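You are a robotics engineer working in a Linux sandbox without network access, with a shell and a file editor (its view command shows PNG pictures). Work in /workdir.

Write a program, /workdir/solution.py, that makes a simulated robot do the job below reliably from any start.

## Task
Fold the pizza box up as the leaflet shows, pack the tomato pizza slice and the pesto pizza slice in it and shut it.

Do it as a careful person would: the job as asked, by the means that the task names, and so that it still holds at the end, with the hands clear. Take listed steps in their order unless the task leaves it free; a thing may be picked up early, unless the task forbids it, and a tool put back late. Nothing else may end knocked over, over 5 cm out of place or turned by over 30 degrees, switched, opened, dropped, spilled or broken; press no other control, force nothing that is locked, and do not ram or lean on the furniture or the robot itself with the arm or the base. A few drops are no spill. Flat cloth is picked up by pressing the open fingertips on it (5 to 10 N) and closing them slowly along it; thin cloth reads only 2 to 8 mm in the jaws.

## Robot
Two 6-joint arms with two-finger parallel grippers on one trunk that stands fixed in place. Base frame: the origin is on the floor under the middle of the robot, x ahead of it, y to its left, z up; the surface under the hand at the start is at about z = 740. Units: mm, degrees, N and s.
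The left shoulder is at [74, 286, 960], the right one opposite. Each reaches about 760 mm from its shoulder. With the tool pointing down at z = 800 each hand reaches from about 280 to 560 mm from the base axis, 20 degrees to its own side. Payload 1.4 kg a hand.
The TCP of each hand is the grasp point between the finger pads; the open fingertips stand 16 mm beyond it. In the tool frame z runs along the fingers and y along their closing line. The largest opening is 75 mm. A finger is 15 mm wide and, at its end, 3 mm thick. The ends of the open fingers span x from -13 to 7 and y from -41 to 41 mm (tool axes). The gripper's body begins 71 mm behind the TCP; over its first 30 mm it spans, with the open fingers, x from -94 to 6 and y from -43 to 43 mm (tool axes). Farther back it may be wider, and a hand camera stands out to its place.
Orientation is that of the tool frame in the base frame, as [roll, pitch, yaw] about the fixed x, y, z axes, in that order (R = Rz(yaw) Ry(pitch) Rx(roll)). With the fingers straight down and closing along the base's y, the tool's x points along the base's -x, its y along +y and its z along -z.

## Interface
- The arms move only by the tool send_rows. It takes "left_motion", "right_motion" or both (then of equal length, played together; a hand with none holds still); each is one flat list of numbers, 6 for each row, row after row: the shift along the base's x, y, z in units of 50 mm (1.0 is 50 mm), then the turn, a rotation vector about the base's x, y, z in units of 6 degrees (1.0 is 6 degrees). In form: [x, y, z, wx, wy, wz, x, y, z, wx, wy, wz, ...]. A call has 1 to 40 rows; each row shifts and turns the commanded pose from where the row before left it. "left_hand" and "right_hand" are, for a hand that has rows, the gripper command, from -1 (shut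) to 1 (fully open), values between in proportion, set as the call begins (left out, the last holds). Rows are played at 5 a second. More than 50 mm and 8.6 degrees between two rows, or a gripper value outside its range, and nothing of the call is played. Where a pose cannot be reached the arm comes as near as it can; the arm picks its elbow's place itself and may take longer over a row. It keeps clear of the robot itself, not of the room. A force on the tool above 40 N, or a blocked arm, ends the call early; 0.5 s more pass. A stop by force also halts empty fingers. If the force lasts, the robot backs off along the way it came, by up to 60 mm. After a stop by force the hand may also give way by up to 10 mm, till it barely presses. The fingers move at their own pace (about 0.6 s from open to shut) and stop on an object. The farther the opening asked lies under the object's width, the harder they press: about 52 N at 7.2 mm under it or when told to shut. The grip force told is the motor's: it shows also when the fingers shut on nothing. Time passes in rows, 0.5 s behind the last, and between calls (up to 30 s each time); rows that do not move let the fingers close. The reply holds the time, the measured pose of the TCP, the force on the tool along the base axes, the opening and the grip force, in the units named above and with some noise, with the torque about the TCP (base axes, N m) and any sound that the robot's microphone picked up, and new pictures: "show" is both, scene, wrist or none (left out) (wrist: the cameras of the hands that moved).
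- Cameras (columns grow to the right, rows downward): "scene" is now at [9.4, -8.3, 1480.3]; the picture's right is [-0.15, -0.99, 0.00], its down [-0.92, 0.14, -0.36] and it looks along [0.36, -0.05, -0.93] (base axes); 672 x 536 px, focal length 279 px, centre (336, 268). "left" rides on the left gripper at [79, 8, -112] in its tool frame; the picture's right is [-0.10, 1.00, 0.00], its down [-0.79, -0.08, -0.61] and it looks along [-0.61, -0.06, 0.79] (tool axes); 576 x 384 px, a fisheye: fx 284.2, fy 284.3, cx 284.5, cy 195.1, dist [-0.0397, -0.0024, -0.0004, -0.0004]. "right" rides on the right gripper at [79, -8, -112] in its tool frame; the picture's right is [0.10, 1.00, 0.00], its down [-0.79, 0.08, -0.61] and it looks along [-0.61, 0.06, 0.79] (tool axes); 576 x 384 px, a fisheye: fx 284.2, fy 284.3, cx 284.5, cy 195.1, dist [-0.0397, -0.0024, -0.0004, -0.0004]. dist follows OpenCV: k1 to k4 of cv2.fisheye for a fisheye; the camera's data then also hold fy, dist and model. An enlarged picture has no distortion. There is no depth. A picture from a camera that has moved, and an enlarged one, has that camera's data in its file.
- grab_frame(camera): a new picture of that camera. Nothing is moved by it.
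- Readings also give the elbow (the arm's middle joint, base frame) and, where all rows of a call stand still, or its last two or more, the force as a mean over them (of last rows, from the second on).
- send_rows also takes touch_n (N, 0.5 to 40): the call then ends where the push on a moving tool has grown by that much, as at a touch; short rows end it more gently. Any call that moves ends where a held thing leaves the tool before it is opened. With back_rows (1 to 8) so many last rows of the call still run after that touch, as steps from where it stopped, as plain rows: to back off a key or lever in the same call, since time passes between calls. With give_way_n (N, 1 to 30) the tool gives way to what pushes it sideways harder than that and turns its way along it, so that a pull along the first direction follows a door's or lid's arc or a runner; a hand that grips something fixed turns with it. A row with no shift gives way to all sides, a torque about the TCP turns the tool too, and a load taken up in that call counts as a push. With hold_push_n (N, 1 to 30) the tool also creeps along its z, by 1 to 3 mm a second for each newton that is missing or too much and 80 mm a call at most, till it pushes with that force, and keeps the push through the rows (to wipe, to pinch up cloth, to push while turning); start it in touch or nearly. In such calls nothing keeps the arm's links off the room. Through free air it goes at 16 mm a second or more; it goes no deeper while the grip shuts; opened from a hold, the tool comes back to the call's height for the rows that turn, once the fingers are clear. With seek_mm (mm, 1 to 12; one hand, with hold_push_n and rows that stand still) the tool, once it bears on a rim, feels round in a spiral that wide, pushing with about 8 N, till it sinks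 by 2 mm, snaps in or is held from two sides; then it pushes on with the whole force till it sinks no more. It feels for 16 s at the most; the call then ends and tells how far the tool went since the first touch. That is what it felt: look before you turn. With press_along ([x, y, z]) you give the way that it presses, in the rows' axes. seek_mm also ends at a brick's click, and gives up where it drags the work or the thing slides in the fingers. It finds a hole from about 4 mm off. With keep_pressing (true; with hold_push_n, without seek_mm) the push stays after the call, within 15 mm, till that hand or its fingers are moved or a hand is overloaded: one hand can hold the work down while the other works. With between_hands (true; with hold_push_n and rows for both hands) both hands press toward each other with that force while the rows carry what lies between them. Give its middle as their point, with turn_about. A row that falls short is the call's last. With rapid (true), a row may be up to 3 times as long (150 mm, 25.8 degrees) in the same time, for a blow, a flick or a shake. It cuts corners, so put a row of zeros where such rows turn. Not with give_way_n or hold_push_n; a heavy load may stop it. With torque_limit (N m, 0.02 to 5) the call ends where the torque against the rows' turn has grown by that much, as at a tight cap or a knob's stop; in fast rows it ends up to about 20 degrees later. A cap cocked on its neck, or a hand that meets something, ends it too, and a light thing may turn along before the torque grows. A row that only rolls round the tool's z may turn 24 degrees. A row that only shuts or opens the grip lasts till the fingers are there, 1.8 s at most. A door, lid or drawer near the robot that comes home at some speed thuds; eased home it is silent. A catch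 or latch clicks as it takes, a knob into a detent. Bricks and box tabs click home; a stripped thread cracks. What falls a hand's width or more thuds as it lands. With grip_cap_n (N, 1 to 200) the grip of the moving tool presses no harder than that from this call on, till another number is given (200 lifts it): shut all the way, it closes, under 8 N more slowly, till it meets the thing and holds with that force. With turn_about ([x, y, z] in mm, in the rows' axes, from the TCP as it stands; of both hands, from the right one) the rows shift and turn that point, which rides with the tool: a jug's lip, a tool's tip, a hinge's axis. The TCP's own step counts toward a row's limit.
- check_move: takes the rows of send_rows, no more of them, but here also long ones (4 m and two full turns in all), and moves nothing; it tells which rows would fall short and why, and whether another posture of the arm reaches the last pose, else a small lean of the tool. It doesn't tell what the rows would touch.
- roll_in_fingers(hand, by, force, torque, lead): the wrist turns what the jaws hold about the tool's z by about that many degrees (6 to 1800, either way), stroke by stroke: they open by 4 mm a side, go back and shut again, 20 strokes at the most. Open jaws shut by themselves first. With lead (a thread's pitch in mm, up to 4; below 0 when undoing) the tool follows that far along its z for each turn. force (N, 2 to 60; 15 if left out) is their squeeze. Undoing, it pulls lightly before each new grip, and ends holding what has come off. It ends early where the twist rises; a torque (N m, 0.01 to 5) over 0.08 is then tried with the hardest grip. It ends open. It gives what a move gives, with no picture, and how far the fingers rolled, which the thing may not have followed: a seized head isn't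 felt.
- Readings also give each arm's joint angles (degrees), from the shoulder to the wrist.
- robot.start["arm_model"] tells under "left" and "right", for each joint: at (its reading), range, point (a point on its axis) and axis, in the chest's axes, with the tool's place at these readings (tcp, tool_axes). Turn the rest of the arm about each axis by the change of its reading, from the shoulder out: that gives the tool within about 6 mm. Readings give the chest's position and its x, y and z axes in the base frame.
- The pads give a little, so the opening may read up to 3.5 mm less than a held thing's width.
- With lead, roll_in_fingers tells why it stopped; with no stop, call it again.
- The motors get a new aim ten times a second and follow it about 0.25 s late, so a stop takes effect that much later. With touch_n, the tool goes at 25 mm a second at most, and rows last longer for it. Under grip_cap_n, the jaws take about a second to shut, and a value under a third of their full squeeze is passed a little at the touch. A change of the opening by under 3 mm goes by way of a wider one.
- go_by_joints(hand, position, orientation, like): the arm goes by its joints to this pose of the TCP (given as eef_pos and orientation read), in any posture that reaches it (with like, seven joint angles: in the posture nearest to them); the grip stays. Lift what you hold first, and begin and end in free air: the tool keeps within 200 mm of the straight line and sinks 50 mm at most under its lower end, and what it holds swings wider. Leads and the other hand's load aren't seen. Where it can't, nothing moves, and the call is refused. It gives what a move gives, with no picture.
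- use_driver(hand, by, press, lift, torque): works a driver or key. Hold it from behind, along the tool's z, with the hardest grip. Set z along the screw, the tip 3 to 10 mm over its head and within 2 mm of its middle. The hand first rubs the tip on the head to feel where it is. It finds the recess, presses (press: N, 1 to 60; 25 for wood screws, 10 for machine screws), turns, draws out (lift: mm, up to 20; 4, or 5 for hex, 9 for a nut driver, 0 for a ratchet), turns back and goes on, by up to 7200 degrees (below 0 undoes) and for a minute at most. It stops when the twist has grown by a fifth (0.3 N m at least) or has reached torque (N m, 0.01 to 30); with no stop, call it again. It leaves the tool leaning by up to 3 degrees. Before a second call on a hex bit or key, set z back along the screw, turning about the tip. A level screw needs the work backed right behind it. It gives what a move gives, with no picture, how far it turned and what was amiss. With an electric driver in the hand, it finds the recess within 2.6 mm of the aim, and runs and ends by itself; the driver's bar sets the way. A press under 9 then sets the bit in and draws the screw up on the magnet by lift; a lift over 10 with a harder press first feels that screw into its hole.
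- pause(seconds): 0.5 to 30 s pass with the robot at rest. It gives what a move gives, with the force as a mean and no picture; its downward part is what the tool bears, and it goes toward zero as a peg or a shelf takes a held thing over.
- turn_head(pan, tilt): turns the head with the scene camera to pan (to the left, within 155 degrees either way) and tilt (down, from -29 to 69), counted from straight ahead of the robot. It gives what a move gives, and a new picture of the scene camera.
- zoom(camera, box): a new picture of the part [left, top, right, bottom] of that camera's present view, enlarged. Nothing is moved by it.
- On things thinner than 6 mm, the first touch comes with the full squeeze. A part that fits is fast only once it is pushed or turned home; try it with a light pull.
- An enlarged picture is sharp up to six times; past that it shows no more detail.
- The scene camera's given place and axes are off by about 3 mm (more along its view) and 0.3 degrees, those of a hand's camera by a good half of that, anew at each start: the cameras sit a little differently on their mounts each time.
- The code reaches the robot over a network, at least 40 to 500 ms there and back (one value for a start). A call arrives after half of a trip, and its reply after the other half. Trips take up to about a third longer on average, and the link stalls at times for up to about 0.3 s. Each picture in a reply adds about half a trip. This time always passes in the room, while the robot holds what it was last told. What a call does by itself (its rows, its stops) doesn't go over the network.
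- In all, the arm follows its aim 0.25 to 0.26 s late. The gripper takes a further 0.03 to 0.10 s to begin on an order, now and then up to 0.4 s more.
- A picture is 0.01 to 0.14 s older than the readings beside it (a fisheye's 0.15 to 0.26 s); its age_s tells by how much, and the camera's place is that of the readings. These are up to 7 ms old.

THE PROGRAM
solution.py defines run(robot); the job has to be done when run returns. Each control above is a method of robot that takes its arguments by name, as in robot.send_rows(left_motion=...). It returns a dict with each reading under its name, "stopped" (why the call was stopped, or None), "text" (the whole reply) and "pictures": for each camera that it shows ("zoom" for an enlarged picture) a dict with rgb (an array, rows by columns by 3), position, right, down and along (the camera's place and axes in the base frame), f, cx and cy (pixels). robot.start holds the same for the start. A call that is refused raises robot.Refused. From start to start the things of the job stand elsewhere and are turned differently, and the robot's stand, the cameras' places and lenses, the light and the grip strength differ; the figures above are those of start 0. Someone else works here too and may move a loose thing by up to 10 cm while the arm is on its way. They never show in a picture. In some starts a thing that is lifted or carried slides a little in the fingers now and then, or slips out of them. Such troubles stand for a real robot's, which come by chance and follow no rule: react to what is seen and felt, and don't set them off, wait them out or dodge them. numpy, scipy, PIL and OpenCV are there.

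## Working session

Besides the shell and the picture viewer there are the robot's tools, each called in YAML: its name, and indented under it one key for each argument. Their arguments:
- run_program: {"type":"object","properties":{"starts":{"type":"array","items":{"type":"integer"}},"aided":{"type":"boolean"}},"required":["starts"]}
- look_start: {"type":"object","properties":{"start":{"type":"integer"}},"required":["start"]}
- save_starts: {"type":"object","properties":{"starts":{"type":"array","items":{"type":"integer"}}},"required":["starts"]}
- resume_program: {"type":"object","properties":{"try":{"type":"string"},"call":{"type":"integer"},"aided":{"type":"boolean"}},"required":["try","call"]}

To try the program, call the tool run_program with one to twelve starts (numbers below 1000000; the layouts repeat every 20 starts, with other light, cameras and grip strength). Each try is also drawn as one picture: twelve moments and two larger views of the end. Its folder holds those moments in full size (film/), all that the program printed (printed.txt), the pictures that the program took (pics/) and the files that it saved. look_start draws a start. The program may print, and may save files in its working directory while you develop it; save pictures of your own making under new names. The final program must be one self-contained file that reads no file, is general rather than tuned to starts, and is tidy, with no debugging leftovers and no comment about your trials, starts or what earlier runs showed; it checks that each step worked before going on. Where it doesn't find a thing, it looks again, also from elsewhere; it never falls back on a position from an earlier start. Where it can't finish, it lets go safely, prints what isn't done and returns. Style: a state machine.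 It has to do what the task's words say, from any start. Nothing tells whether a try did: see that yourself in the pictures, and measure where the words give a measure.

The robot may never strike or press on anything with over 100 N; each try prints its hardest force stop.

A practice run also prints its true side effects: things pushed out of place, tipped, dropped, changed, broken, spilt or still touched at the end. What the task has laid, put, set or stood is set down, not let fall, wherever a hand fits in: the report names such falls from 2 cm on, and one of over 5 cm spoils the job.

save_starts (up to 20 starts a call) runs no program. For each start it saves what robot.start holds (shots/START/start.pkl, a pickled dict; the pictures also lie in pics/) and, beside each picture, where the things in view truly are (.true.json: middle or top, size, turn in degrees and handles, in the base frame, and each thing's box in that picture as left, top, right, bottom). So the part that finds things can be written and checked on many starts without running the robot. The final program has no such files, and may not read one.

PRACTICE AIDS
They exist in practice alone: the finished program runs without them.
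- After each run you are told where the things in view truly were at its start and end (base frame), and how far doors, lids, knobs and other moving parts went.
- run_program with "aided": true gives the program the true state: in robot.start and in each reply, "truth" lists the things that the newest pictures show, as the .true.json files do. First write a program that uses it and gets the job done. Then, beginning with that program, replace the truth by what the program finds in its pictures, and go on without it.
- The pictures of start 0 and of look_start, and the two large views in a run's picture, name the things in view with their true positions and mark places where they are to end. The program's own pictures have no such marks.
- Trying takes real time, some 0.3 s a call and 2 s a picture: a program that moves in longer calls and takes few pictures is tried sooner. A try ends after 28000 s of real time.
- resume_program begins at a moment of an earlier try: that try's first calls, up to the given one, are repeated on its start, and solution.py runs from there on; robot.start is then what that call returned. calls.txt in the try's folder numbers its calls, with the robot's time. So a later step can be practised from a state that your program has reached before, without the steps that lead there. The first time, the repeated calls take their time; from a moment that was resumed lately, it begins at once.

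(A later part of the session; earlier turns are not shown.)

resume_program:
  try: "031_start6"
  call: 119
  aided: true

```text
start 6: the program ran to its end; ended at 501 s after 9 calls; force stops 0; side effects: none; picture: runs/032_start6/film.png
truly, at the start (base frame, mm): pizza box middle [356.0, 120.0, 741.0], turned 1.0 degrees; tomato pizza slice middle [458.0, -245.0, 763.0], turned -113.0 degrees; pizza box inside top [356.0, 122.0, 743.0], turned 1.0 degrees; pesto pizza slice middle [547.0, -290.0, 763.0], turned -120.0 degrees; pizza box lid flap middle [352.0, 421.0, 741.0], turned to 0.0 degrees (shut 90.0, open 0.0); pizza box lid middle [353.0, 326.0, 741.0], turned to 0.0 degrees (shut 90.0, open 0.0); pizza box right lid wing middle [444.0, 330.0, 741.0], turned to 0.0 degrees (shut 90.0, open 0.0); pizza box left lid wing middle [262.0, 327.0, 741.0], turned to 0.0 degrees (shut 90.0, open 0.0); slim beaker middle [400.0, -790.0, 796.0], turned -90.0 degrees; pizza box back wall middle [354.0, 226.0, 741.0], turned to -0.0 degrees (shut 90.0, open 0.0); pizza box right back ear middle [454.0, 226.0, 741.0], turned to 0.0 degrees (shut 90.0, open 0.0); beaker ring middle [256.0, -839.0, 748.0], turned -82.0 degrees; pizza box left back ear middle [255.0, 223.0, 741.0], turned to 0.0 degrees (shut 90.0, open 0.0); spacer tube middle [430.0, -900.0, 790.0], turned -90.0 degrees; leaflet middle [656.0, 231.0, 873.0], turned -80.0 degrees; serving board middle [502.0, -267.0, 746.0], turned -116.0 degrees
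truly, at the end (base frame, mm): pizza box middle [362.0, 101.0, 741.0], turned 3.0 degrees; tomato pizza slice middle [458.0, -245.0, 763.0], turned -113.0 degrees; pizza box inside top [362.0, 103.0, 743.0], turned 3.0 degrees; pesto pizza slice middle [547.0, -290.0, 763.0], turned -120.0 degrees; pizza box lid flap middle [346.0, 402.0, 742.0], turned to 0.0 degrees (shut 90.0, open 0.0); pizza box left lid wing middle [261.0, 304.0, 742.0], turned to 0.2 degrees (shut 90.0, open 0.0); pizza box lid middle [351.0, 306.0, 742.0], turned to -0.0 degrees (shut 90.0, open 0.0); pizza box right lid wing middle [442.0, 314.0, 742.0], turned to 0.2 degrees (shut 90.0, open 0.0); slim beaker middle [400.0, -790.0, 796.0], turned -90.0 degrees; pizza box left back ear middle [290.0, 185.0, 766.0], turned to 79.4 degrees (shut 90.0, open 0.0); pizza box back wall middle [357.0, 206.0, 742.0], turned to 0.0 degrees (shut 90.0, open 0.0); pizza box right back ear middle [425.0, 192.0, 765.0], turned to 79.3 degrees (shut 90.0, open 0.0); beaker ring middle [256.0, -839.0, 748.0], turned -82.0 degrees; pizza box left side middle [275.0, 97.0, 759.0], turned to 71.1 degrees (shut 90.0, open 0.0); spacer tube middle [430.0, -900.0, 790.0], turned -90.0 degrees; pizza box right side middle [449.0, 106.0, 759.0], turned to 72.5 degrees (shut 90.0, open 0.0)
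truly, parts that move: pizza box lid flap turns from 90 (shut) to 0 (open) degrees: 0 at the start, 0 to 0 on the way, 0 at the end; pizza box lid turns from 90 (shut) to 0 (open) degrees: 0 at the start, -0.1 to 0.7 on the way, -0 at the end; pizza box right lid wing turns from 90 (shut) to 0 (open) degrees: 0 at the start, 0 to 0.2 on the way, 0.2 at the end; pizza box left lid wing turns from 90 (shut) to 0 (open) degrees: 0 at the start, 0 to 0.2 on the way, 0.2 at the end; pizza box back wall turns from 90 (shut) to 0 (open) degrees: -0 at the start, -0.6 to 2 on the way, 0 at the end; pizza box right back ear turns from 90 (shut) to 0 (open) degrees: 0 at the start, -0.6 to 133.6 on the way, 79.3 at the end; pizza box left back ear turns from 90 (shut) to 0 (open) degrees: 0 at the start, 0 to 133.6 on the way, 79.4 at the end; pizza box left side turns from 90 (shut) to 0 (open) degrees: 71.1 at the start, 70.8 to 92.4 on the way, 71.1 at the end
```

```bash
cd /workdir; ./L
```

```text
  choose (np.float64(40.91874924758389), Grasp(flip=1, pitch=0))
 see 121 l 189/223 B(383,110,4.0) be+=79 be-=79 fe-=79 side+=72 side-=72 | T(384,108,1,4,0) be+=79 be-=80 fe-=79 side+=73 side-=71
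dragged see 127 l 191/220 B(360,104,3.0) be+=80 be-=79 fe-=79 side+=72 side-=73 | T(362,101,0,3,0) be+=79 be-=79 fe-=79 side+=72 side-=71
front ear+ [(3, 'right', 1), (-9, 'left', 1), (-99, 'right', -1), (-99, 'left', -1)]
TROUBLE a pose of the right hand is out of reach 128
== checkpoint fail call 128
```

```bash
cd /workdir; ls; wc -l src/* dev/*; cat src/a_geometry.py src/b_blank.py
```

```text
L
b.sh
dev
geo.py
mk.py
mont.py
pics
rect.py
runs
shots
solution.py
src
start0
   84 src/a_geometry.py
  101 src/b_blank.py
  117 src/c_arm.py
  338 src/d_sight.py
  112 src/e_motion.py
   40 src/f_folds.py
   56 dev/dbg.py
   20 dev/e1.py
   49 dev/e2.py
   26 dev/e3.py
   20 dev/e4.py
   94 dev/lib0.py
   14 dev/map.py
   42 dev/model.py
    7 dev/off.py
   43 dev/t1.py
   16 dev/t2.py
   27 dev/t3.py
   45 dev/t4.py
   15 dev/t5.py
   20 dev/t6.py
   34 dev/t7.py
   17 dev/t8.py
    9 dev/t9.py
    8 dev/tf.py
  101 dev/track0.py
  115 dev/x1.py
   12 dev/y1.py
 1582 total
"""Folds a pizza box from its flat blank, packs two slices in it and shuts it.

Units are mm, degrees and N. The box frame has its origin on the table under the
middle of the box's floor, +y toward the lid and +z up.
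"""
import cmath
import itertools
import math
from collections import namedtuple

import cv2
import numpy as np
from scipy.spatial.transform import Rotation

# --------------------------------------------------------------------------- geometry

X, Y, Z = np.eye(3)
HANDS = ('left', 'right')


def sin(degrees):
    return math.sin(math.radians(degrees))


def cos(degrees):
    return math.cos(math.radians(degrees))


def bearing(x, y):
    return math.degrees(math.atan2(y, x))


def wrap(degrees):
    return (degrees + 180) % 360 - 180


def vec(*values):
    return np.array(values, float)


def unit(v):
    return v / (np.linalg.norm(v, axis=-1, keepdims=True) + 1e-12)


def turn(axis, degrees):
    """Matrix of a turn about a unit axis."""
    x, y, z = axis
    k = np.array([[0, -z, y], [z, 0, -x], [-y, x, 0]])
    return np.eye(3) + sin(degrees) * k + (1 - cos(degrees)) * k @ k


def turn_vector(matrix):
    return np.degrees(Rotation.from_matrix(matrix).as_rotvec())


def turn_matrix(vector):
    return Rotation.from_rotvec(np.radians(vector)).as_matrix()


class Frame(namedtuple('Frame', 'R t')):
    """A rigid placement: maps local points to its parent's frame."""

    def __call__(self, points):
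        return np.asarray(points, float) @ self.R.T + self.t

    def __mul__(self, other):
        return Frame(self.R @ other.R, self(other.t))

    def inverse(self):
        return Frame(self.R.T, -self.t @ self.R)


def flat(x, y, yaw, z=0.0):
    return Frame(turn(Z, yaw), vec(x, y, z))


def swing(point, axis, degrees):
    """A turn about the line through a point."""
    R = turn(axis, degrees)
    return Frame(R, point - R @ point)


HOME = flat(0, 0, 0)

# --------------------------------------------------------------------------- the blank

HALF = 1.5


def mirror(outline):
    return [(-x, y) for x, y in outline[::-1]]


def symmetric(outline):
    return outline + mirror(outline)


SIDE = [(81.5, -83.2), (118, -83.2), (118, 83.2), (81.5, 83.2)]
FRONT_EAR = [(84, -83.2), (84, -129.3), (106.5, -129.3), (116.2, -110), (116.2, -83.2)]
BACK_EAR = [(84, 83.2), (116.2, 83.2), (116.2, 108), (106.5, 127.6), (84, 127.6)]
WING = [(77, 130), (82, 131), (88, 135), (95, 143.5), (106, 161.5), (106, 268.8), (77, 280)]
SLOT = [(26, -81.7), (26, -77), (62.5, -77), (62.5, -81.7)]

Panel = namedtuple('Panel', 'parent hinge axis outline')
PANELS = {
    'base': Panel(None, None, None, symmetric([(81.5, -86.6), (81.5, 86.6)])),
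    'side+': Panel('base', vec(81.5, 0, 0), -Y, SIDE),
    'side-': Panel('base', vec(-81.5, 0, 0), Y, mirror(SIDE)),
    'front ear+': Panel('side+', vec(100, -83.2, 0), -X, FRONT_EAR),
    'front ear-': Panel('side-', vec(-100, -83.2, 0), -X, mirror(FRONT_EAR)),
    'back ear+': Panel('side+', vec(100, 83.2, 0), X, BACK_EAR),
    'back ear-': Panel('side-', vec(-100, 83.2, 0), X, mirror(BACK_EAR)),
    'front': Panel('base', vec(0, -86.6, 0), -X,
                   symmetric([(82.5, -123.7), (82.5, -91), (81, -86.6)])),
    'top': Panel('front', vec(0, -123.7, 0), -X, symmetric([(78, -130.5), (78, -123.7)])),
    'inner': Panel('top', vec(0, -130.5, 0), -X, symmetric(
        [(26, -164), (28, -167), (60, -167), (62, -164), (75, -164), (78, -130.5)])),
    'back': Panel('base', vec(0, 86.6, 0), X, symmetric([(81, 86.6), (81, 123.7)])),
    'lid': Panel('back', vec(0, 123.7, 0), X, symmetric([(77, 123.7), (77, 286.9)])),
    'wing+': Panel('lid', vec(77, 210, 0), -Y, WING),
    'wing-': Panel('lid', vec(-77, 210, 0), Y, mirror(WING)),
    'flap': Panel('lid', vec(0, 286.9, 0), X, symmetric([(71.5, 286.9), (60.3, 315.5)])),
}
NAMES = list(PANELS)
CREASES = NAMES[1:]


def lineage(name):
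    """The creases that carry a panel, its own first."""
    return [name] + lineage(PANELS[name].parent) if PANELS[name].parent else []


def panel_frames(angles):
    """Where each panel's part of the flat pattern lies in the box frame."""
    frames = {'base': flat(0, 0, 0, HALF)}
    for name, angle in zip(CREASES, angles):
        panel = PANELS[name]
        frames[name] = frames[panel.parent] * swing(panel.hinge, panel.axis, angle)
    return list(frames.values())


class Pattern:
    """The flat pattern as a lookup table, and points along all of its edges."""
    CORNER, SCALE, GAP = vec(-125, -175), 4, 4.0

    def __init__(self):
        shapes = [(k, p.outline) for k, p in enumerate(PANELS.values())]
        slots = [SLOT, mirror(SLOT)]
        self.table = np.full((500 * self.SCALE, 250 * self.SCALE), 255, np.uint8)
        for label, outline in shapes + [(255, slot) for slot in slots]:
            pixels = np.round((np.array(outline) - self.CORNER) * self.SCALE)
            cv2.fillPoly(self.table, [pixels.astype(np.int32)], label)
        rows = []
        for label, outline in shapes + [(0, slot) for slot in slots]:
            for a, b in zip(np.array(outline, float), np.roll(outline, -1, 0)):
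                length, along = np.linalg.norm(b - a), unit(b - a)
                count = int(length / self.GAP - 0.2)
                rows += [[label, *(a + along * (1 + (i + 0.5) / count * (length - 2))), 0, *along, 0]
                         for i in range(count)]
        rows = np.array(rows)
        self.owner, self.points, self.along = rows[:, 0].astype(int), rows[:, 1:4], rows[:, 4:7]
        self.outward = np.cross(self.along, Z)
        self.carries = np.array([[c in lineage(n) for c in CREASES] for n in NAMES])

    def label(self, xy):
        index = (xy - self.CORNER) * self.SCALE + 0.5
        index = np.clip(index, 0, vec(*self.table.shape[::-1]) - 1).astype(int)
        return self.table[index[..., 1], index[..., 0]]

    def cast(self, frames, eye, rays, skip=None, panels=None):
        """How far along each ray the first panel lies, and which it is (-1 for none)."""
        reach, which = np.full(len(rays), np.inf), np.full(len(rays), -1)
        for k in range(len(frames)) if panels is None else panels:
            start, way = frames[k].inverse()(eye), rays @ frames[k].R
            for face in (-HALF, 0, HALF):
                s = (face - start[2]) / (way[:, 2] + 1e-9)
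                hit = (self.label(start[:2] + s[:, None] * way[:, :2]) == k) & (s > 0) & (s < reach)
                if skip is not None:
                    hit &= skip != k
                reach[hit], which[hit] = s[hit], k
        return reach, which


PATTERN = Pattern()
```

```bash
cd /workdir; cat src/c_arm.py src/e_motion.py src/f_folds.py
```

```text
# --------------------------------------------------------------------------- the arms

TIP = vec(0, 0, 16)
OPEN = 75.0
JOINTS = [0, 1, 3, 4, 5, 6]
STIFFNESS = vec(80, 80, 80, 10, 10, 10)
PLAY = vec(0.33, 0.15, 0.12, 0.1, 0.22, 0.5)
DRAG = vec(0.16, 0.35, 0.25, 0.15, 0.2, 0.2)
SAG = vec(0, 0.06, 0.25, 0.5, 0.5, 1.5)

Pose = namedtuple('Pose', 'R t push at', defaults=(None, vec(0, 0, 0)))
Pose.__doc__ = """Tool axes, the middle between the fingertips, and a push made at a tool point."""


def placed(frame, pose):
    push = None if pose.push is None else frame.R @ pose.push
    return Pose(frame.R @ pose.R, frame(pose.t), push, pose.at)


class Chain:
    """Kinematics of one arm, from the base frame to the middle between the fingertips."""

    def __init__(self, model, chest):
        self.zero = np.array(model['at'])[JOINTS]
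        self.limits = np.array(model['range'])[JOINTS]
        self.axes = unit(np.array(model['axis'])[JOINTS]) @ chest.R.T
        self.points = chest(np.array(model['point'])[JOINTS])
        u, _, v = np.linalg.svd(np.array(model['tool_axes']).T)
        self.tool = chest * Frame(u @ v, model['tcp'] + u @ v @ TIP)
        roll = self.axes[5]
        self.wrist = self.points[5] + roll * ((self.points[4] - self.points[5]) @ roll)
        self.wrist_in_tool = self.tool.inverse()(self.wrist)
        self.ahead = np.cross(self.axes[1], Z)
        self.upright = np.cross(self.axes[4], self.axes[1])

    def forward(self, q):
        """The tool's frame, and each joint's axis and a point on it."""
        frame, axes, points = HOME, [], []
        for axis, point, angle in zip(self.axes, self.points, q - self.zero):
            axes.append(frame.R @ axis)
            points.append(frame(point))
            frame = frame * swing(point, axis, angle)
        return frame * self.tool, np.array(axes), np.array(points)

    def inverse(self, pose):
        """Joint angles for a pose, and their least margin to a limit (below 0: out of reach)."""
        def planar(v):
            return complex(v @ self.ahead, v[2])

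        def angle(c):
            return math.degrees(cmath.phase(c))

        origin, pitch_axis, roll_axis = self.points[0], self.axes[1], self.axes[5]
        wrist = pose.t + pose.R @ self.wrist_in_tool - origin
        pan = wrap(bearing(*self.ahead[:2]) - bearing(*wrist[:2]))
        back = turn(Z, pan)
        R = back @ pose.R @ self.tool.R.T
        spindle = R @ roll_axis
        sway = math.degrees(math.asin(roll_axis @ pitch_axis)
                            - math.asin(max(-1, min(1, spindle @ pitch_axis))))
        pitch = angle(planar(self.upright) / (planar(spindle) + 1e-9))
        rest = (turn(pitch_axis, pitch) @ turn(self.axes[4], sway)).T @ R @ self.axes[4]
        roll = bearing(rest @ self.axes[4], rest @ np.cross(roll_axis, self.axes[4]))
        shoulder, elbow, fore, centre = (planar(p - origin) for p in (*self.points[1:4], self.wrist))
        goal = planar(back @ wrist) - (centre - fore) * cmath.rect(1, -math.radians(pitch)) - shoulder
        upper, lower = elbow - shoulder, fore - elbow
        bend = (abs(goal) ** 2 - abs(upper) ** 2 - abs(lower) ** 2) / (2 * abs(upper) * abs(lower))
        flex = math.degrees(math.acos(max(-1, min(1, bend)))) + angle(lower / upper)
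        lift = angle((upper + lower * cmath.rect(1, -math.radians(flex))) / goal)
        middle = self.limits.mean(1)
        change = vec(-pan * self.axes[0, 2], lift, flex, pitch - lift - flex, sway, roll)
        q = middle + wrap(self.zero + change - middle)
        margins = np.minimum(q - self.limits[:, 0], self.limits[:, 1] - q)
        return q, min(margins.min(), (0.95 - bend) * 60)

    def torques(self, q, force, at):
        tool, axes, points = self.forward(q)
        return np.cross(axes, tool(at) - points) @ force / 1000

    def sag(self, q):
        """How far the links hang below what the motors read."""
        tool, axes, points = self.forward(q)
        weights = (((points[1] + points[2]) / 2, 15, 1), ((points[2] + points[3]) / 2, 10, 2),
                   (points[4], 4, 3), (tool((-20, 0, -126)), 9, 5))
        load = sum(-np.cross(axes, centre - points)[:, 2] * weight * (np.arange(6) <= link)
                   for centre, weight, link in weights)
        return SAG * load / 1000


class Arm:
    """What is known of one arm: its readings, its last command and the slack in its joints."""

    def __init__(self, name, start):
        self.name = name
        self.chain = Chain(start['arm_model'][name], Frame(np.eye(3), vec(0, 0, start['chest position'][2])))
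        self.q = np.array(start[name + '_joint angles'])[JOINTS]
        self.slack = np.zeros(6)
        self.lens_shift = np.zeros(3)
        self.read(start)
        self.command = self.reading

    def read(self, reply):
        R = Rotation.from_euler('xyz', reply[self.name + '_orientation'], degrees=True).as_matrix()
        self.reading = Frame(R, reply[self.name + '_eef_pos'] + R @ TIP)
        self.width = reply[self.name + '_grip_width']
        self.squeeze = reply[self.name + '_grasp_force']
        self.force = np.array(reply[self.name + '_wrist_force'])
        self.follow(self.chain.inverse(self.reading)[0])

    def follow(self, q):
        """The links trail the motors within the joints' play."""
        self.slack = np.clip(self.slack - (q - self.q), -PLAY, PLAY)
        self.q = q

    def links(self, offsets):
        return self.q + self.slack + self.chain.sag(self.q) + offsets

# --------------------------------------------------------------------------- moving


class Trouble(Exception):
    """A step did not go as planned."""


def between(a, b, share):
    return Frame(turn_matrix(turn_vector(b.R @ a.R.T) * share) @ a.R, a.t + (b.t - a.t) * share)


class Body:
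    """Moves the hands through poses in the base frame and keeps the belief up to date."""

    def __init__(self, robot):
        self.robot = robot
        self.arms = {hand: Arm(hand, robot.start) for hand in HANDS}
        self.belief = Belief(self.arms)
        self.lead = {hand: np.zeros(6) for hand in HANDS}
        self.aimed = {hand: self.arms[hand].q for hand in HANDS}
        for hand, arm in self.arms.items():
            arm.lens_shift = find_lens_shift(Picture(robot.start['pictures'][hand]), arm.reading, arm.width)

    def take(self, reply):
        for hand, arm in self.arms.items():
            before = arm.q
            arm.read(reply)
            moved = np.abs(arm.q - before)
            drift = min(0.07, 0.02 * moved.max()) + 0.003 * moved
            self.belief.loosen(OFFSETS[hand], drift * vec(1, 1, 1, 2, 2, 2))
        self.reply = reply
        return reply

    def command_for(self, hand, pose):
        """The command that brings the true tool to a pose, through slack, drag and softness."""
        chain = self.arms[hand].chain
        q, margin = chain.inverse(pose)
        if margin < 0:
            raise Trouble('a pose of the %s hand is out of reach' % hand)
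        q = q - self.belief.x[OFFSETS[hand]] - chain.sag(q)
        if pose.push is None:
            self.lead[hand] = np.clip(self.lead[hand] + 4 * (q - self.aimed[hand]), -PLAY - DRAG, PLAY + DRAG)
            extra = self.lead[hand]
        else:
            self.lead[hand] = self.lead[hand] * 0
            extra = np.degrees(chain.torques(q, pose.push, pose.at) / STIFFNESS)
        self.aimed[hand] = q
        return chain.forward(q + extra)[0]

    def pushing(self, hand):
        """The force that the fingertips exert, from how far the joints trail their command."""
        arm = self.arms[hand]
        tool, axes, points = arm.chain.forward(arm.q)
        weight = 1 / (DRAG * STIFFNESS)
        levers = np.cross(axes, tool.t - points) / 1000
        torques = np.radians(arm.chain.inverse(arm.command)[0] - arm.q) * STIFFNESS
        return np.linalg.lstsq(levers * weight[:, None], torques * weight, rcond=None)[0]

    def rows(self, hand, poses, step, angle):
        rows, last = [], self.arms[hand].command
        for goal in (self.command_for(hand, pose) for pose in poses):
            count = max(1, math.ceil(np.linalg.norm(goal(-TIP) - last(-TIP)) / step),
                        math.ceil(np.linalg.norm(turn_vector(goal.R @ last.R.T)) / angle))
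            rows += [between(last, goal, (i + 1) / count) for i in range(count)]
            last = goal
        return rows

    def move(self, step=20, angle=6, still=0, widths=None, cap=None, show=None, **ways):
        """Plays each hand's list of poses; widths are set as the move begins."""
        plans = {hand: self.rows(hand, poses, step, angle) or [self.arms[hand].command]
                 for hand, poses in ways.items()}
        count = max(map(len, plans.values())) + still
        options = {hand + '_hand': max(-1.0, min(1.0, float(2 * width / OPEN - 1)))
                   for hand, width in (widths or {}).items()}
        if cap:
            options['grip_cap_n'] = cap
        for first in range(0, count, 40):
            if show and first + 40 >= count:
                options['show'] = show
            for hand, plan in plans.items():
                arm, rows = self.arms[hand], []
                for i in range(first, min(count, first + 40)):
                    goal = plan[min(i, len(plan) - 1)]
                    rows += [*(goal(-TIP) - arm.command(-TIP)) / 50, *turn_vector(goal.R @ arm.command.R.T) / 6]
                    arm.command = goal
                    if i < len(plan) - 1:
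                        arm.follow(arm.chain.inverse(goal)[0])
                options[hand + '_motion'] = [float(v) for v in rows]
            reply = self.take(self.robot.send_rows(**options))
            if reply['stopped']:
                raise Trouble('the arm stopped: %s' % reply['stopped'])
            if 'out of reach' in reply['text']:
                raise Trouble('the arm fell short of a pose')
        return reply

    def route(self, hand, goal, floor):
        """Poses from here to a goal, by the joints, with the fingertips lifted over a floor."""
        chain, here = self.arms[hand].chain, self.belief.tool(hand)
        ends = [Pose(p.R, p.t + Z * max(0, floor - p.t[2])) for p in (here, goal)]
        first, last = (chain.inverse(p)[0] for p in ends)
        count = math.ceil(np.abs(last - first).max() / 8)
        way = [chain.forward(first + (last - first) * (i + 1) / count)[0] for i in range(count - 1)]
        return [ends[0]] + [Pose(p.R, p.t + Z * max(0, floor - p.t[2])) for p in way] + [ends[1], goal]

    def look(self, hand, reply=None):
        reply = reply or self.move(show='wrist', **{hand: []})
        self.picture = Picture(reply['pictures'][hand])
        fit = self.belief.update(hand, self.picture)
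        if fit is None:
            raise Trouble('the %s camera does not show the box as expected' % hand)
        return fit

# --------------------------------------------------------------------------- folding a flat panel up

LENGTH = {'side': 36.5, 'wing': 29.0, 'flap': 28.6, 'inner': 33.5}


class Grasp(namedtuple('Grasp', 'flip pitch')):
    """Hand poses with the jaws across a crease.

    In a crease's frame the origin is on the hinge, +x points to the panel that is folded and
    +z up. A positive roll leans the hand the way the panel folds.
    """

    def axes(self, roll):
        down = np.array([self.flip * Y, self.flip * X, -Z]).T
        return turn(-Y, roll) @ turn(X, self.pitch) @ down

    def heel(self):
        """How far the pitch puts a fingertip's corner below its middle."""
        return 6 * abs(sin(self.pitch))

    def astride(self, inner, width, roll, height=0.0, press=None, share=1.0):
        """The inner fingertip at x = inner and some height over the card, or pressing on it."""
        R = self.axes(roll)
        tip = vec(inner, 0, HALF + height + self.heel() + 3 * sin(max(roll, 0)))
        at = -self.flip * Y * width / 2
        return Pose(R, tip - R @ at, None if press is None else -Z * press, at * share)

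    def under(self, outer, width, roll, push=None):
        """The outer fingertip at the point outer = (x, z)."""
        R = self.axes(roll)
        return Pose(R, vec(outer[0], 0, outer[1]) - R @ Y * self.flip * width / 2, push)


def raised(pose, height):
    return Pose(pose.R, pose.t + Z * height)


def drawn_back(pose, distance):
    return Pose(pose.R, pose.t - pose.R @ Z * distance)
```

```bash
cd /workdir; cat src/d_sight.py
```

```text
# --------------------------------------------------------------------------- seeing


class Picture:
    """A picture with its lens and the place that the readings give for its camera."""

    def __init__(self, data):
        self.data = data
        self.frame = Frame(np.array([data['right'], data['down'], data['along']]).T,
                           np.array(data['position']))
        self.rgb = cv2.GaussianBlur(data['rgb'].astype(np.float32), (0, 0), 0.8)
        self.size = vec(*self.rgb.shape[1::-1])
        self.focal = vec(data['f'], data.get('fy', data['f']))
        self.centre = vec(data['cx'], data['cy'])
        self.fisheye = data.get('model') == 'fisheye'

    def stretch(self, angle):
        return 1 + sum(k * angle ** (2 * i + 2) for i, k in enumerate(self.data['dist']))

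    def project(self, points):
        """Pixels of points given in the camera's frame."""
        if not self.fisheye:
            return points[..., :2] / np.maximum(points[..., 2:], 1) * self.focal + self.centre
        radius = np.linalg.norm(points[..., :2], axis=-1, keepdims=True) + 1e-9
        angle = np.arctan2(radius, points[..., 2:])
        return points[..., :2] / radius * angle * self.stretch(angle) * self.focal + self.centre

    def rays(self, pixels):
        flat_ = (pixels - self.centre) / self.focal
        if not self.fisheye:
            return unit(np.concatenate([flat_, np.ones_like(flat_[..., :1])], -1))
        radius = np.linalg.norm(flat_, axis=-1, keepdims=True) + 1e-9
        angle = radius
        for _ in range(4):
            angle = radius / self.stretch(angle)
        return np.concatenate([flat_ / radius * np.sin(angle), np.cos(angle)], -1)

    def shows(self, pixels, border=3):
        return ((pixels > border) & (pixels < self.size - 1 - border)).all(-1)

    def sample(self, pixels):
        """Colours at pixels; black outside the picture."""
        grid = pixels.reshape(len(pixels), -1, 2).astype(np.float32)
        colours = cv2.remap(self.rgb, grid, None, cv2.INTER_LINEAR, borderValue=0)
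        return colours.reshape(pixels.shape[:-1] + (3,))


def image_normals(view, points, along, outward):
    """Pixels of edge points, and the unit normals of the edges there, pointing outward."""
    pixels = view(points)
    normals = unit((view(points + 0.3 * along) - pixels)[:, ::-1] * (1, -1))
    side = np.sign(((view(points + 0.3 * outward) - pixels) * normals).sum(1))
    return pixels, normals * side[:, None]


def find_lens_shift(picture, tool, width):
    """How far a hand's camera sits from its given place, from the outline of the fingers."""
    rows = []
    for side in (-1, 1):
        for f in np.linspace(0.05, 1, 10):
            rows.append([(6, side * (width / 2 + 3 + 4.1 * f), -1 - 23 * f), (0, side * 0.18, -1), side * Y])
            rows.append([(-6 - 16 * f, side * (width / 2 + 0.2 - 0.45 * f), -1 - 23 * f), (-0.7, 0, -1), -side * Y])
        rows += [[(6, side * (width / 2 + y), -0.2), Y, Z] for y in (1.2, 1.5, 1.8)]
    points, along, outward = np.array(rows, float).transpose(1, 0, 2)
    to_camera = picture.frame.inverse() * tool
    shift = np.zeros(3)
    for reach in (12, 6, 3, 2):
        def view(p):
            return picture.project(to_camera(p - shift))
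        pixels, normals = image_normals(view, points, along, outward)
        steps = np.arange(-reach - 1, reach + 1.1, 0.25)
        light = picture.sample(pixels[:, None] + normals[:, None] * steps[:, None]).mean(2)
        rise = (light[:, 8:] - light[:, :-8]) * (light[:, :-8] < 90)
        peak = rise.max(1)
        near = np.abs(np.arange(rise.shape[1]) - rise.argmax(1)[:, None]) < 8
        mass = np.maximum(rise - 0.6 * peak[:, None], 0) * near
        offset = mass @ steps[4:-4] / (mass.sum(1) + 1e-9)
        slope = np.stack([((view(points - 0.1 * v) - pixels) * normals).sum(1) * 10 for v in np.eye(3)], 1)
        change = np.zeros(3)
        for i in range(5):
            weight = (peak > 10) / (1 + ((offset - slope @ change) / max(0.4, reach / 3 / (1 + i))) ** 2)
            change = np.linalg.solve(slope.T @ (slope * weight[:, None]) + 0.02 * np.eye(3),
                                     slope.T @ (weight * offset) - 0.02 * shift)
        shift = shift + change
    return shift


def redness(colours):
    return np.log((colours[..., 0] + 8) / (colours[..., 1] + 8))


class Palette:
    """Tells card from table in one camera's pictures, by the ratio of red to green."""

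    def __init__(self):
        self.card, self.table = 0.19, -0.11

    def learn(self, colours):
        """Takes the two hues from colours of which most are card or table."""
        hues = redness(colours[colours.max(-1) > 70])
        card, table = self.card, self.table
        for _ in range(4):
            parts = [hues[np.abs(hues - hue) < (card - table) / 2] for hue in (card, table)]
            if min(map(len, parts)) < 40:
                return
            card, table = map(np.median, parts)
        if card - table > 0.2:
            self.card, self.table = float(card), float(table)

    def level(self, colours):
        """1 for the card's hue, -1 for the table's."""
        return (2 * redness(colours) - self.card - self.table) / (self.card - self.table)

    def classes(self, colours):
        """1 for card, -1 for table, 0 for anything else."""
        level, lit = self.level(colours), colours.max(-1) > 50
        return lit * (((level > 0.35) & (level < 3)).astype(int) - ((level < -0.5) & (level > -2.2)))


class Fit(namedtuple('Fit', 'x P index agree judged')):
    def good(self, share=0.6):
        return self.agree.sum() >= max(30, share * self.judged.sum())


FAR, NEAR = (36, 22, 12, 6, 3, 3), (14, 8, 4, 3)
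PLACE, ANGLES = slice(0, 4), slice(4, 18)
OFFSETS = {'left': slice(18, 24), 'right': slice(24, 30), 'scene': slice(30, 36)}


class Belief:
    """Kalman estimate of the box's place, its crease angles and each camera's errors."""

    def __init__(self, arms):
        self.arms = arms
        self.x = np.zeros(36)
        self.x[3] = 740
        joints = [0.5, 0.8, 1.2, 1.3, 1.2, 1.5]
        self.P = np.diag(np.r_[300, 300, 90, 1, [0.3] * 14, joints, joints, 3, 3, 3, [0.3] * 3] ** 2)
        self.palettes = {name: Palette() for name in OFFSETS}

    @property
    def box(self):
        return flat(*self.x[PLACE])

    def angle(self, name):
        return self.x[4 + CREASES.index(name)]

    def doubt(self, name):
        k = 4 + CREASES.index(name)
        return math.sqrt(self.P[k, k])

    def expect(self, name, angle, doubt):
        """Forget what was known of a crease and start from a guess."""
        k = 4 + CREASES.index(name)
        self.P[k], self.P[:, k] = 0, 0
        self.x[k], self.P[k, k] = angle, doubt ** 2

    def loosen(self, part, doubts):
        self.P[part, part] += np.diag(np.square(doubts))

    def panel(self, name):
        return self.box * panel_frames(self.x[ANGLES])[NAMES.index(name)]

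    def tool(self, hand):
        arm = self.arms[hand]
        return arm.chain.forward(arm.links(self.x[OFFSETS[hand]]))[0]

    def camera(self, name, picture, x):
        """The camera's true frame, and its twist (turn, shift at the origin) per unit of error."""
        errors = x[OFFSETS[name]]
        if name == 'scene':
            frame = Frame(turn_matrix(errors[3:]) @ picture.frame.R, picture.frame.t + errors[:3])
            turns = np.r_[np.zeros((3, 3)), np.radians(np.eye(3))]
            return frame, turns, np.r_[np.eye(3), np.cross(frame.t, turns[3:])]
        arm = self.arms[name]
        tool, axes, points = arm.chain.forward(arm.links(errors))
        mount = arm.reading.inverse() * picture.frame
        turns = np.radians(axes)
        return tool * Frame(mount.R, mount.t + arm.lens_shift), turns, np.cross(points, turns)

    def outline(self, name, picture, x):
        """The model's edge points that the camera sees, in the box frame, and what lies behind."""
        frames = panel_frames(x[ANGLES])
        to_camera = self.camera(name, picture, x)[0].inverse() * flat(*x[PLACE])
        eye = to_camera.inverse().t
        R, t = (np.array(part)[PATTERN.owner] for part in zip(*frames))
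        local = np.einsum('nji,nj->ni', R, eye - t) - PATTERN.points
        facing = (local * PATTERN.outward).sum(1) > 0
        own = PATTERN.points + Z * (HALF * np.sign(local[:, 2]) * np.where(facing, -1, 1))[:, None]
        points = np.einsum('nij,nj->ni', R, own) + t
        seen = to_camera(points)
        k = np.flatnonzero(picture.shows(picture.project(seen)) & (seen[:, 2] > 20))
        points, rays = points[k], points[k] - eye
        along, outward = (np.einsum('nij,nj->ni', R[k], v[k]) for v in (PATTERN.along, PATTERN.outward))
        aside = unit(np.cross(rays, along))
        aside *= np.sign((aside * outward).sum(1))[:, None]
        distance = np.linalg.norm(rays, axis=1)
        beside = [rays + d * aside for d in (-0.7, 1, 1 + 5 * distance[:, None] / picture.focal[0])]
        reach, _ = PATTERN.cast(frames, eye, np.concatenate(beside), np.tile(PATTERN.owner[k], 3))
        gap = (reach.reshape(3, -1) - 1) * distance
        keep = (gap[0] > -2) & (gap[1:].min(0) > 8)
        on_table = np.isinf(gap[1:]).all(0)
        keep &= on_table | np.isfinite(gap[1:]).all(0)
        return k[keep], own[k][keep], along[keep], aside[keep], facing[k][keep], on_table[keep]

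    def linearise(self, name, picture, x, index, own, normals):
        """Where edge points fall along their image normals, and its slope to the state."""
        frames, box = panel_frames(x[ANGLES]), flat(*x[PLACE])
        camera, turns, shifts = self.camera(name, picture, x)
        owner = PATTERN.owner[index]
        R, t = (np.array(part)[owner] for part in zip(*frames))
        points = box(np.einsum('nij,nj->ni', R, own) + t)
        to_camera = camera.inverse()

        def across(p):
            return (picture.project(to_camera(p)) * normals).sum(1)

        value = across(points)
        pull = np.stack([across(points + 0.1 * v) - value for v in np.eye(3)], 1) * 10
        moment = np.cross(points, pull)
        slope = np.zeros((len(points), len(x)))
        slope[:, [0, 1, 3]] = pull
        slope[:, 2] = np.radians(np.cross(points - box.t, pull)[:, 2])
        hinges = [(box * f, PANELS[c]) for f, c in zip(frames[1:], CREASES)]
        axes = np.radians([f.R @ p.axis for f, p in hinges])
        pivots = np.array([f(p.hinge) for f, p in hinges])
        slope[:, ANGLES] = (moment @ axes.T + pull @ np.cross(pivots, axes).T) * PATTERN.carries[owner]
        slope[:, OFFSETS[name]] = -(moment @ turns.T + pull @ shifts.T)
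        return value, slope, points

    def find_edges(self, name, picture, pixels, normals, reach):
        """Where card gives way to table along each normal: offset, found, and judgeable."""
        palette = self.palettes[name]
        steps = np.arange(-reach - 3, reach + 3.1, 0.5)
        colours = picture.sample(pixels[:, None] + normals[:, None] * steps[:, None])
        palette.learn(colours[:, [0, -1]])
        kind = palette.classes(colours)
        tint = colours[..., 0] - colours[..., 1] * math.exp((palette.card + palette.table) / 2)
        drop = tint[:, 4:-8] - tint[:, 8:-4]
        score = drop * ((kind[:, :-12] == 1) & (kind[:, 12:] == -1))
        best = np.clip((score / (1 + (steps[6:-6] / reach) ** 2)).argmax(1), 1, score.shape[1] - 2)
        before, peak, after = (drop[np.arange(len(best)), best + d] for d in (-1, 0, 1))
        fine = np.clip(0.5 * (before - after) / np.minimum(before - 2 * peak + after, -1e-6), -1, 1)
        found = score[np.arange(len(best)), best] > 4
        return steps[6:-6][best] + 0.5 * fine, found, (kind[:, 0] != 0) & (kind[:, -1] != 0)

    def fit(self, name, picture, start=None, reaches=FAR):
        """Best state for a picture: the state, its covariance, and which edge points agree."""
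        x = (self.x if start is None else start).copy()
        prior = np.linalg.inv(self.P)
        for reach in reaches:
            index, own, along, aside, facing, on_table = self.outline(name, picture, x)
            index, own, along, aside, facing = (v[on_table] for v in (index, own, along, aside, facing))
            if len(index) < 10:
                return Fit(self.x, self.P, index, np.zeros(len(index), bool), np.zeros(len(index), bool))
            box, to_camera = flat(*x[PLACE]), self.camera(name, picture, x)[0].inverse()
            points = self.linearise(name, picture, x, index, own, np.zeros(2))[2]
            pixels, normals = image_normals(lambda p: picture.project(to_camera(p)), points,
                                            along @ box.R.T, aside @ box.R.T)
            offset, found, judged = self.find_edges(name, picture, pixels, normals, reach)
            goal = (pixels * normals).sum(1) + offset
            for i in range(3):
                value, slope, _ = self.linearise(name, picture, x, index, own, normals)
                miss, spread = goal - value, max(0.7, reach / 4 / (1 + i / 2))
                weight = found * np.where(facing, 0.1, 0.3) / (spread * (1 + (miss / spread) ** 2)) ** 2
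                information = slope.T @ (slope * weight[:, None]) + prior
                x = x + np.linalg.solve(information, slope.T @ (weight * miss) - prior @ (x - self.x))
        agree = found & (np.abs(miss) < 1.5)
        return Fit(x, np.linalg.inv(information), index, agree, judged | agree)

    def search(self, name, picture, radius, turns):
        """The state with the box moved to where its silhouette best matches the picture."""
        cell, x = 2.5, self.x.copy()
        camera, box = self.camera(name, picture, x)[0], self.box

        def grid(half):
            steps = np.arange(-round(half / cell), round(half / cell) + 1) * cell
            return np.stack([*np.meshgrid(steps, steps + 70), np.full((len(steps),) * 2, HALF)], -1)

        seen = camera.inverse()(box(grid(300 + radius)))
        kind = self.palettes[name].classes(picture.sample(picture.project(seen))) * (seen[..., 2] > 20)
        kind, points, eye = kind.astype(np.float32), grid(300), box.inverse()(camera.t)
        which = PATTERN.cast(panel_frames(x[ANGLES]), eye, points.reshape(-1, 3) - eye)[1]
        shape = (which >= 0).reshape(points.shape[:2]).astype(np.float32)
        band = np.ones((11, 11), np.uint8)
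        template = 2 * shape - 0.8 * cv2.erode(shape, band) - cv2.dilate(shape, band)
        middle, best = (len(shape) - 1) / 2, (-np.inf,)
        for yaw in turns:
            spin = cv2.getRotationMatrix2D((middle, middle), -float(yaw), 1)
            turned = cv2.warpAffine(template, spin, template.shape)
            score = (3 * cv2.matchTemplate(kind, turned, cv2.TM_CCORR)
                     - cv2.matchTemplate(np.abs(kind), np.abs(turned), cv2.TM_CCORR))
            _, peak, _, where = cv2.minMaxLoc(score)
            best = max(best, (peak, yaw, where))
        moved = box * flat(*(np.array(best[2]) - (len(score) - 1) / 2) * cell, 0) * swing(70 * Y, Z, best[1])
        x[:3] = *moved.t[:2], x[2] + best[1]
        return x

    def mismatch(self, name, picture, x):
        """How many sampled pixels show card where the state has table, or the reverse."""
        pixels = np.stack(np.meshgrid(*(np.arange(2, size - 2, 4.0) for size in picture.size)), -1).reshape(-1, 2)
        kind = self.palettes[name].classes(picture.sample(pixels[None])[0])
        camera = flat(*x[PLACE]).inverse() * self.camera(name, picture, x)[0]
        which = PATTERN.cast(panel_frames(x[ANGLES]), camera.t, picture.rays(pixels[kind != 0]) @ camera.R.T)[1]
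        return int(((which >= 0) != (kind[kind != 0] > 0)).sum())

    def settle(self, name, picture, fit):
        """Tries other angles for each crease that is in doubt."""
        for k, crease in enumerate(CREASES, ANGLES.start):
            if self.doubt(crease) > 15:
                starts = [np.where(np.arange(len(fit.x)) == k, angle, fit.x) for angle in range(0, 121, 10)]
                start = min(starts, key=lambda x: self.mismatch(name, picture, x))
                fit = min(fit, self.fit(name, picture, start, NEAR), key=lambda f: self.mismatch(name, picture, f.x))
        return fit

    def update(self, name, picture):
        """Takes in a picture. Returns the fit, or None if the box is not recognised in it."""
        bent = np.abs(self.x[ANGLES]) > 3
        self.loosen(ANGLES, bent * 1.5)
        known = self.P.copy()
        fit = self.settle(name, picture, self.fit(name, picture))
        if not fit.good(0.8):
            self.loosen(ANGLES, bent * 10)
            self.loosen(OFFSETS[name], [0.5] * 6)
            self.loosen(PLACE, [3, 3, 1, 0])
            fit = max(fit, self.fit(name, picture), key=lambda f: f.agree.sum() - 8 * (f is not fit))
        if not fit.good():
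            start = self.search(name, picture, 130, range(-36, 37, 3))
            fit = self.fit(name, picture, start, NEAR)
            if not fit.good() or (fit.x - self.x) @ np.linalg.solve(self.P, fit.x - self.x) > 30:
                self.loosen(PLACE, [60, 60, 20, 0])
                fit = self.fit(name, picture, start, NEAR)
            fit = self.settle(name, picture, fit)
        self.P = known
        if not fit.good():
            return None
        self.x, self.P = fit.x, fit.P
        return fit
```

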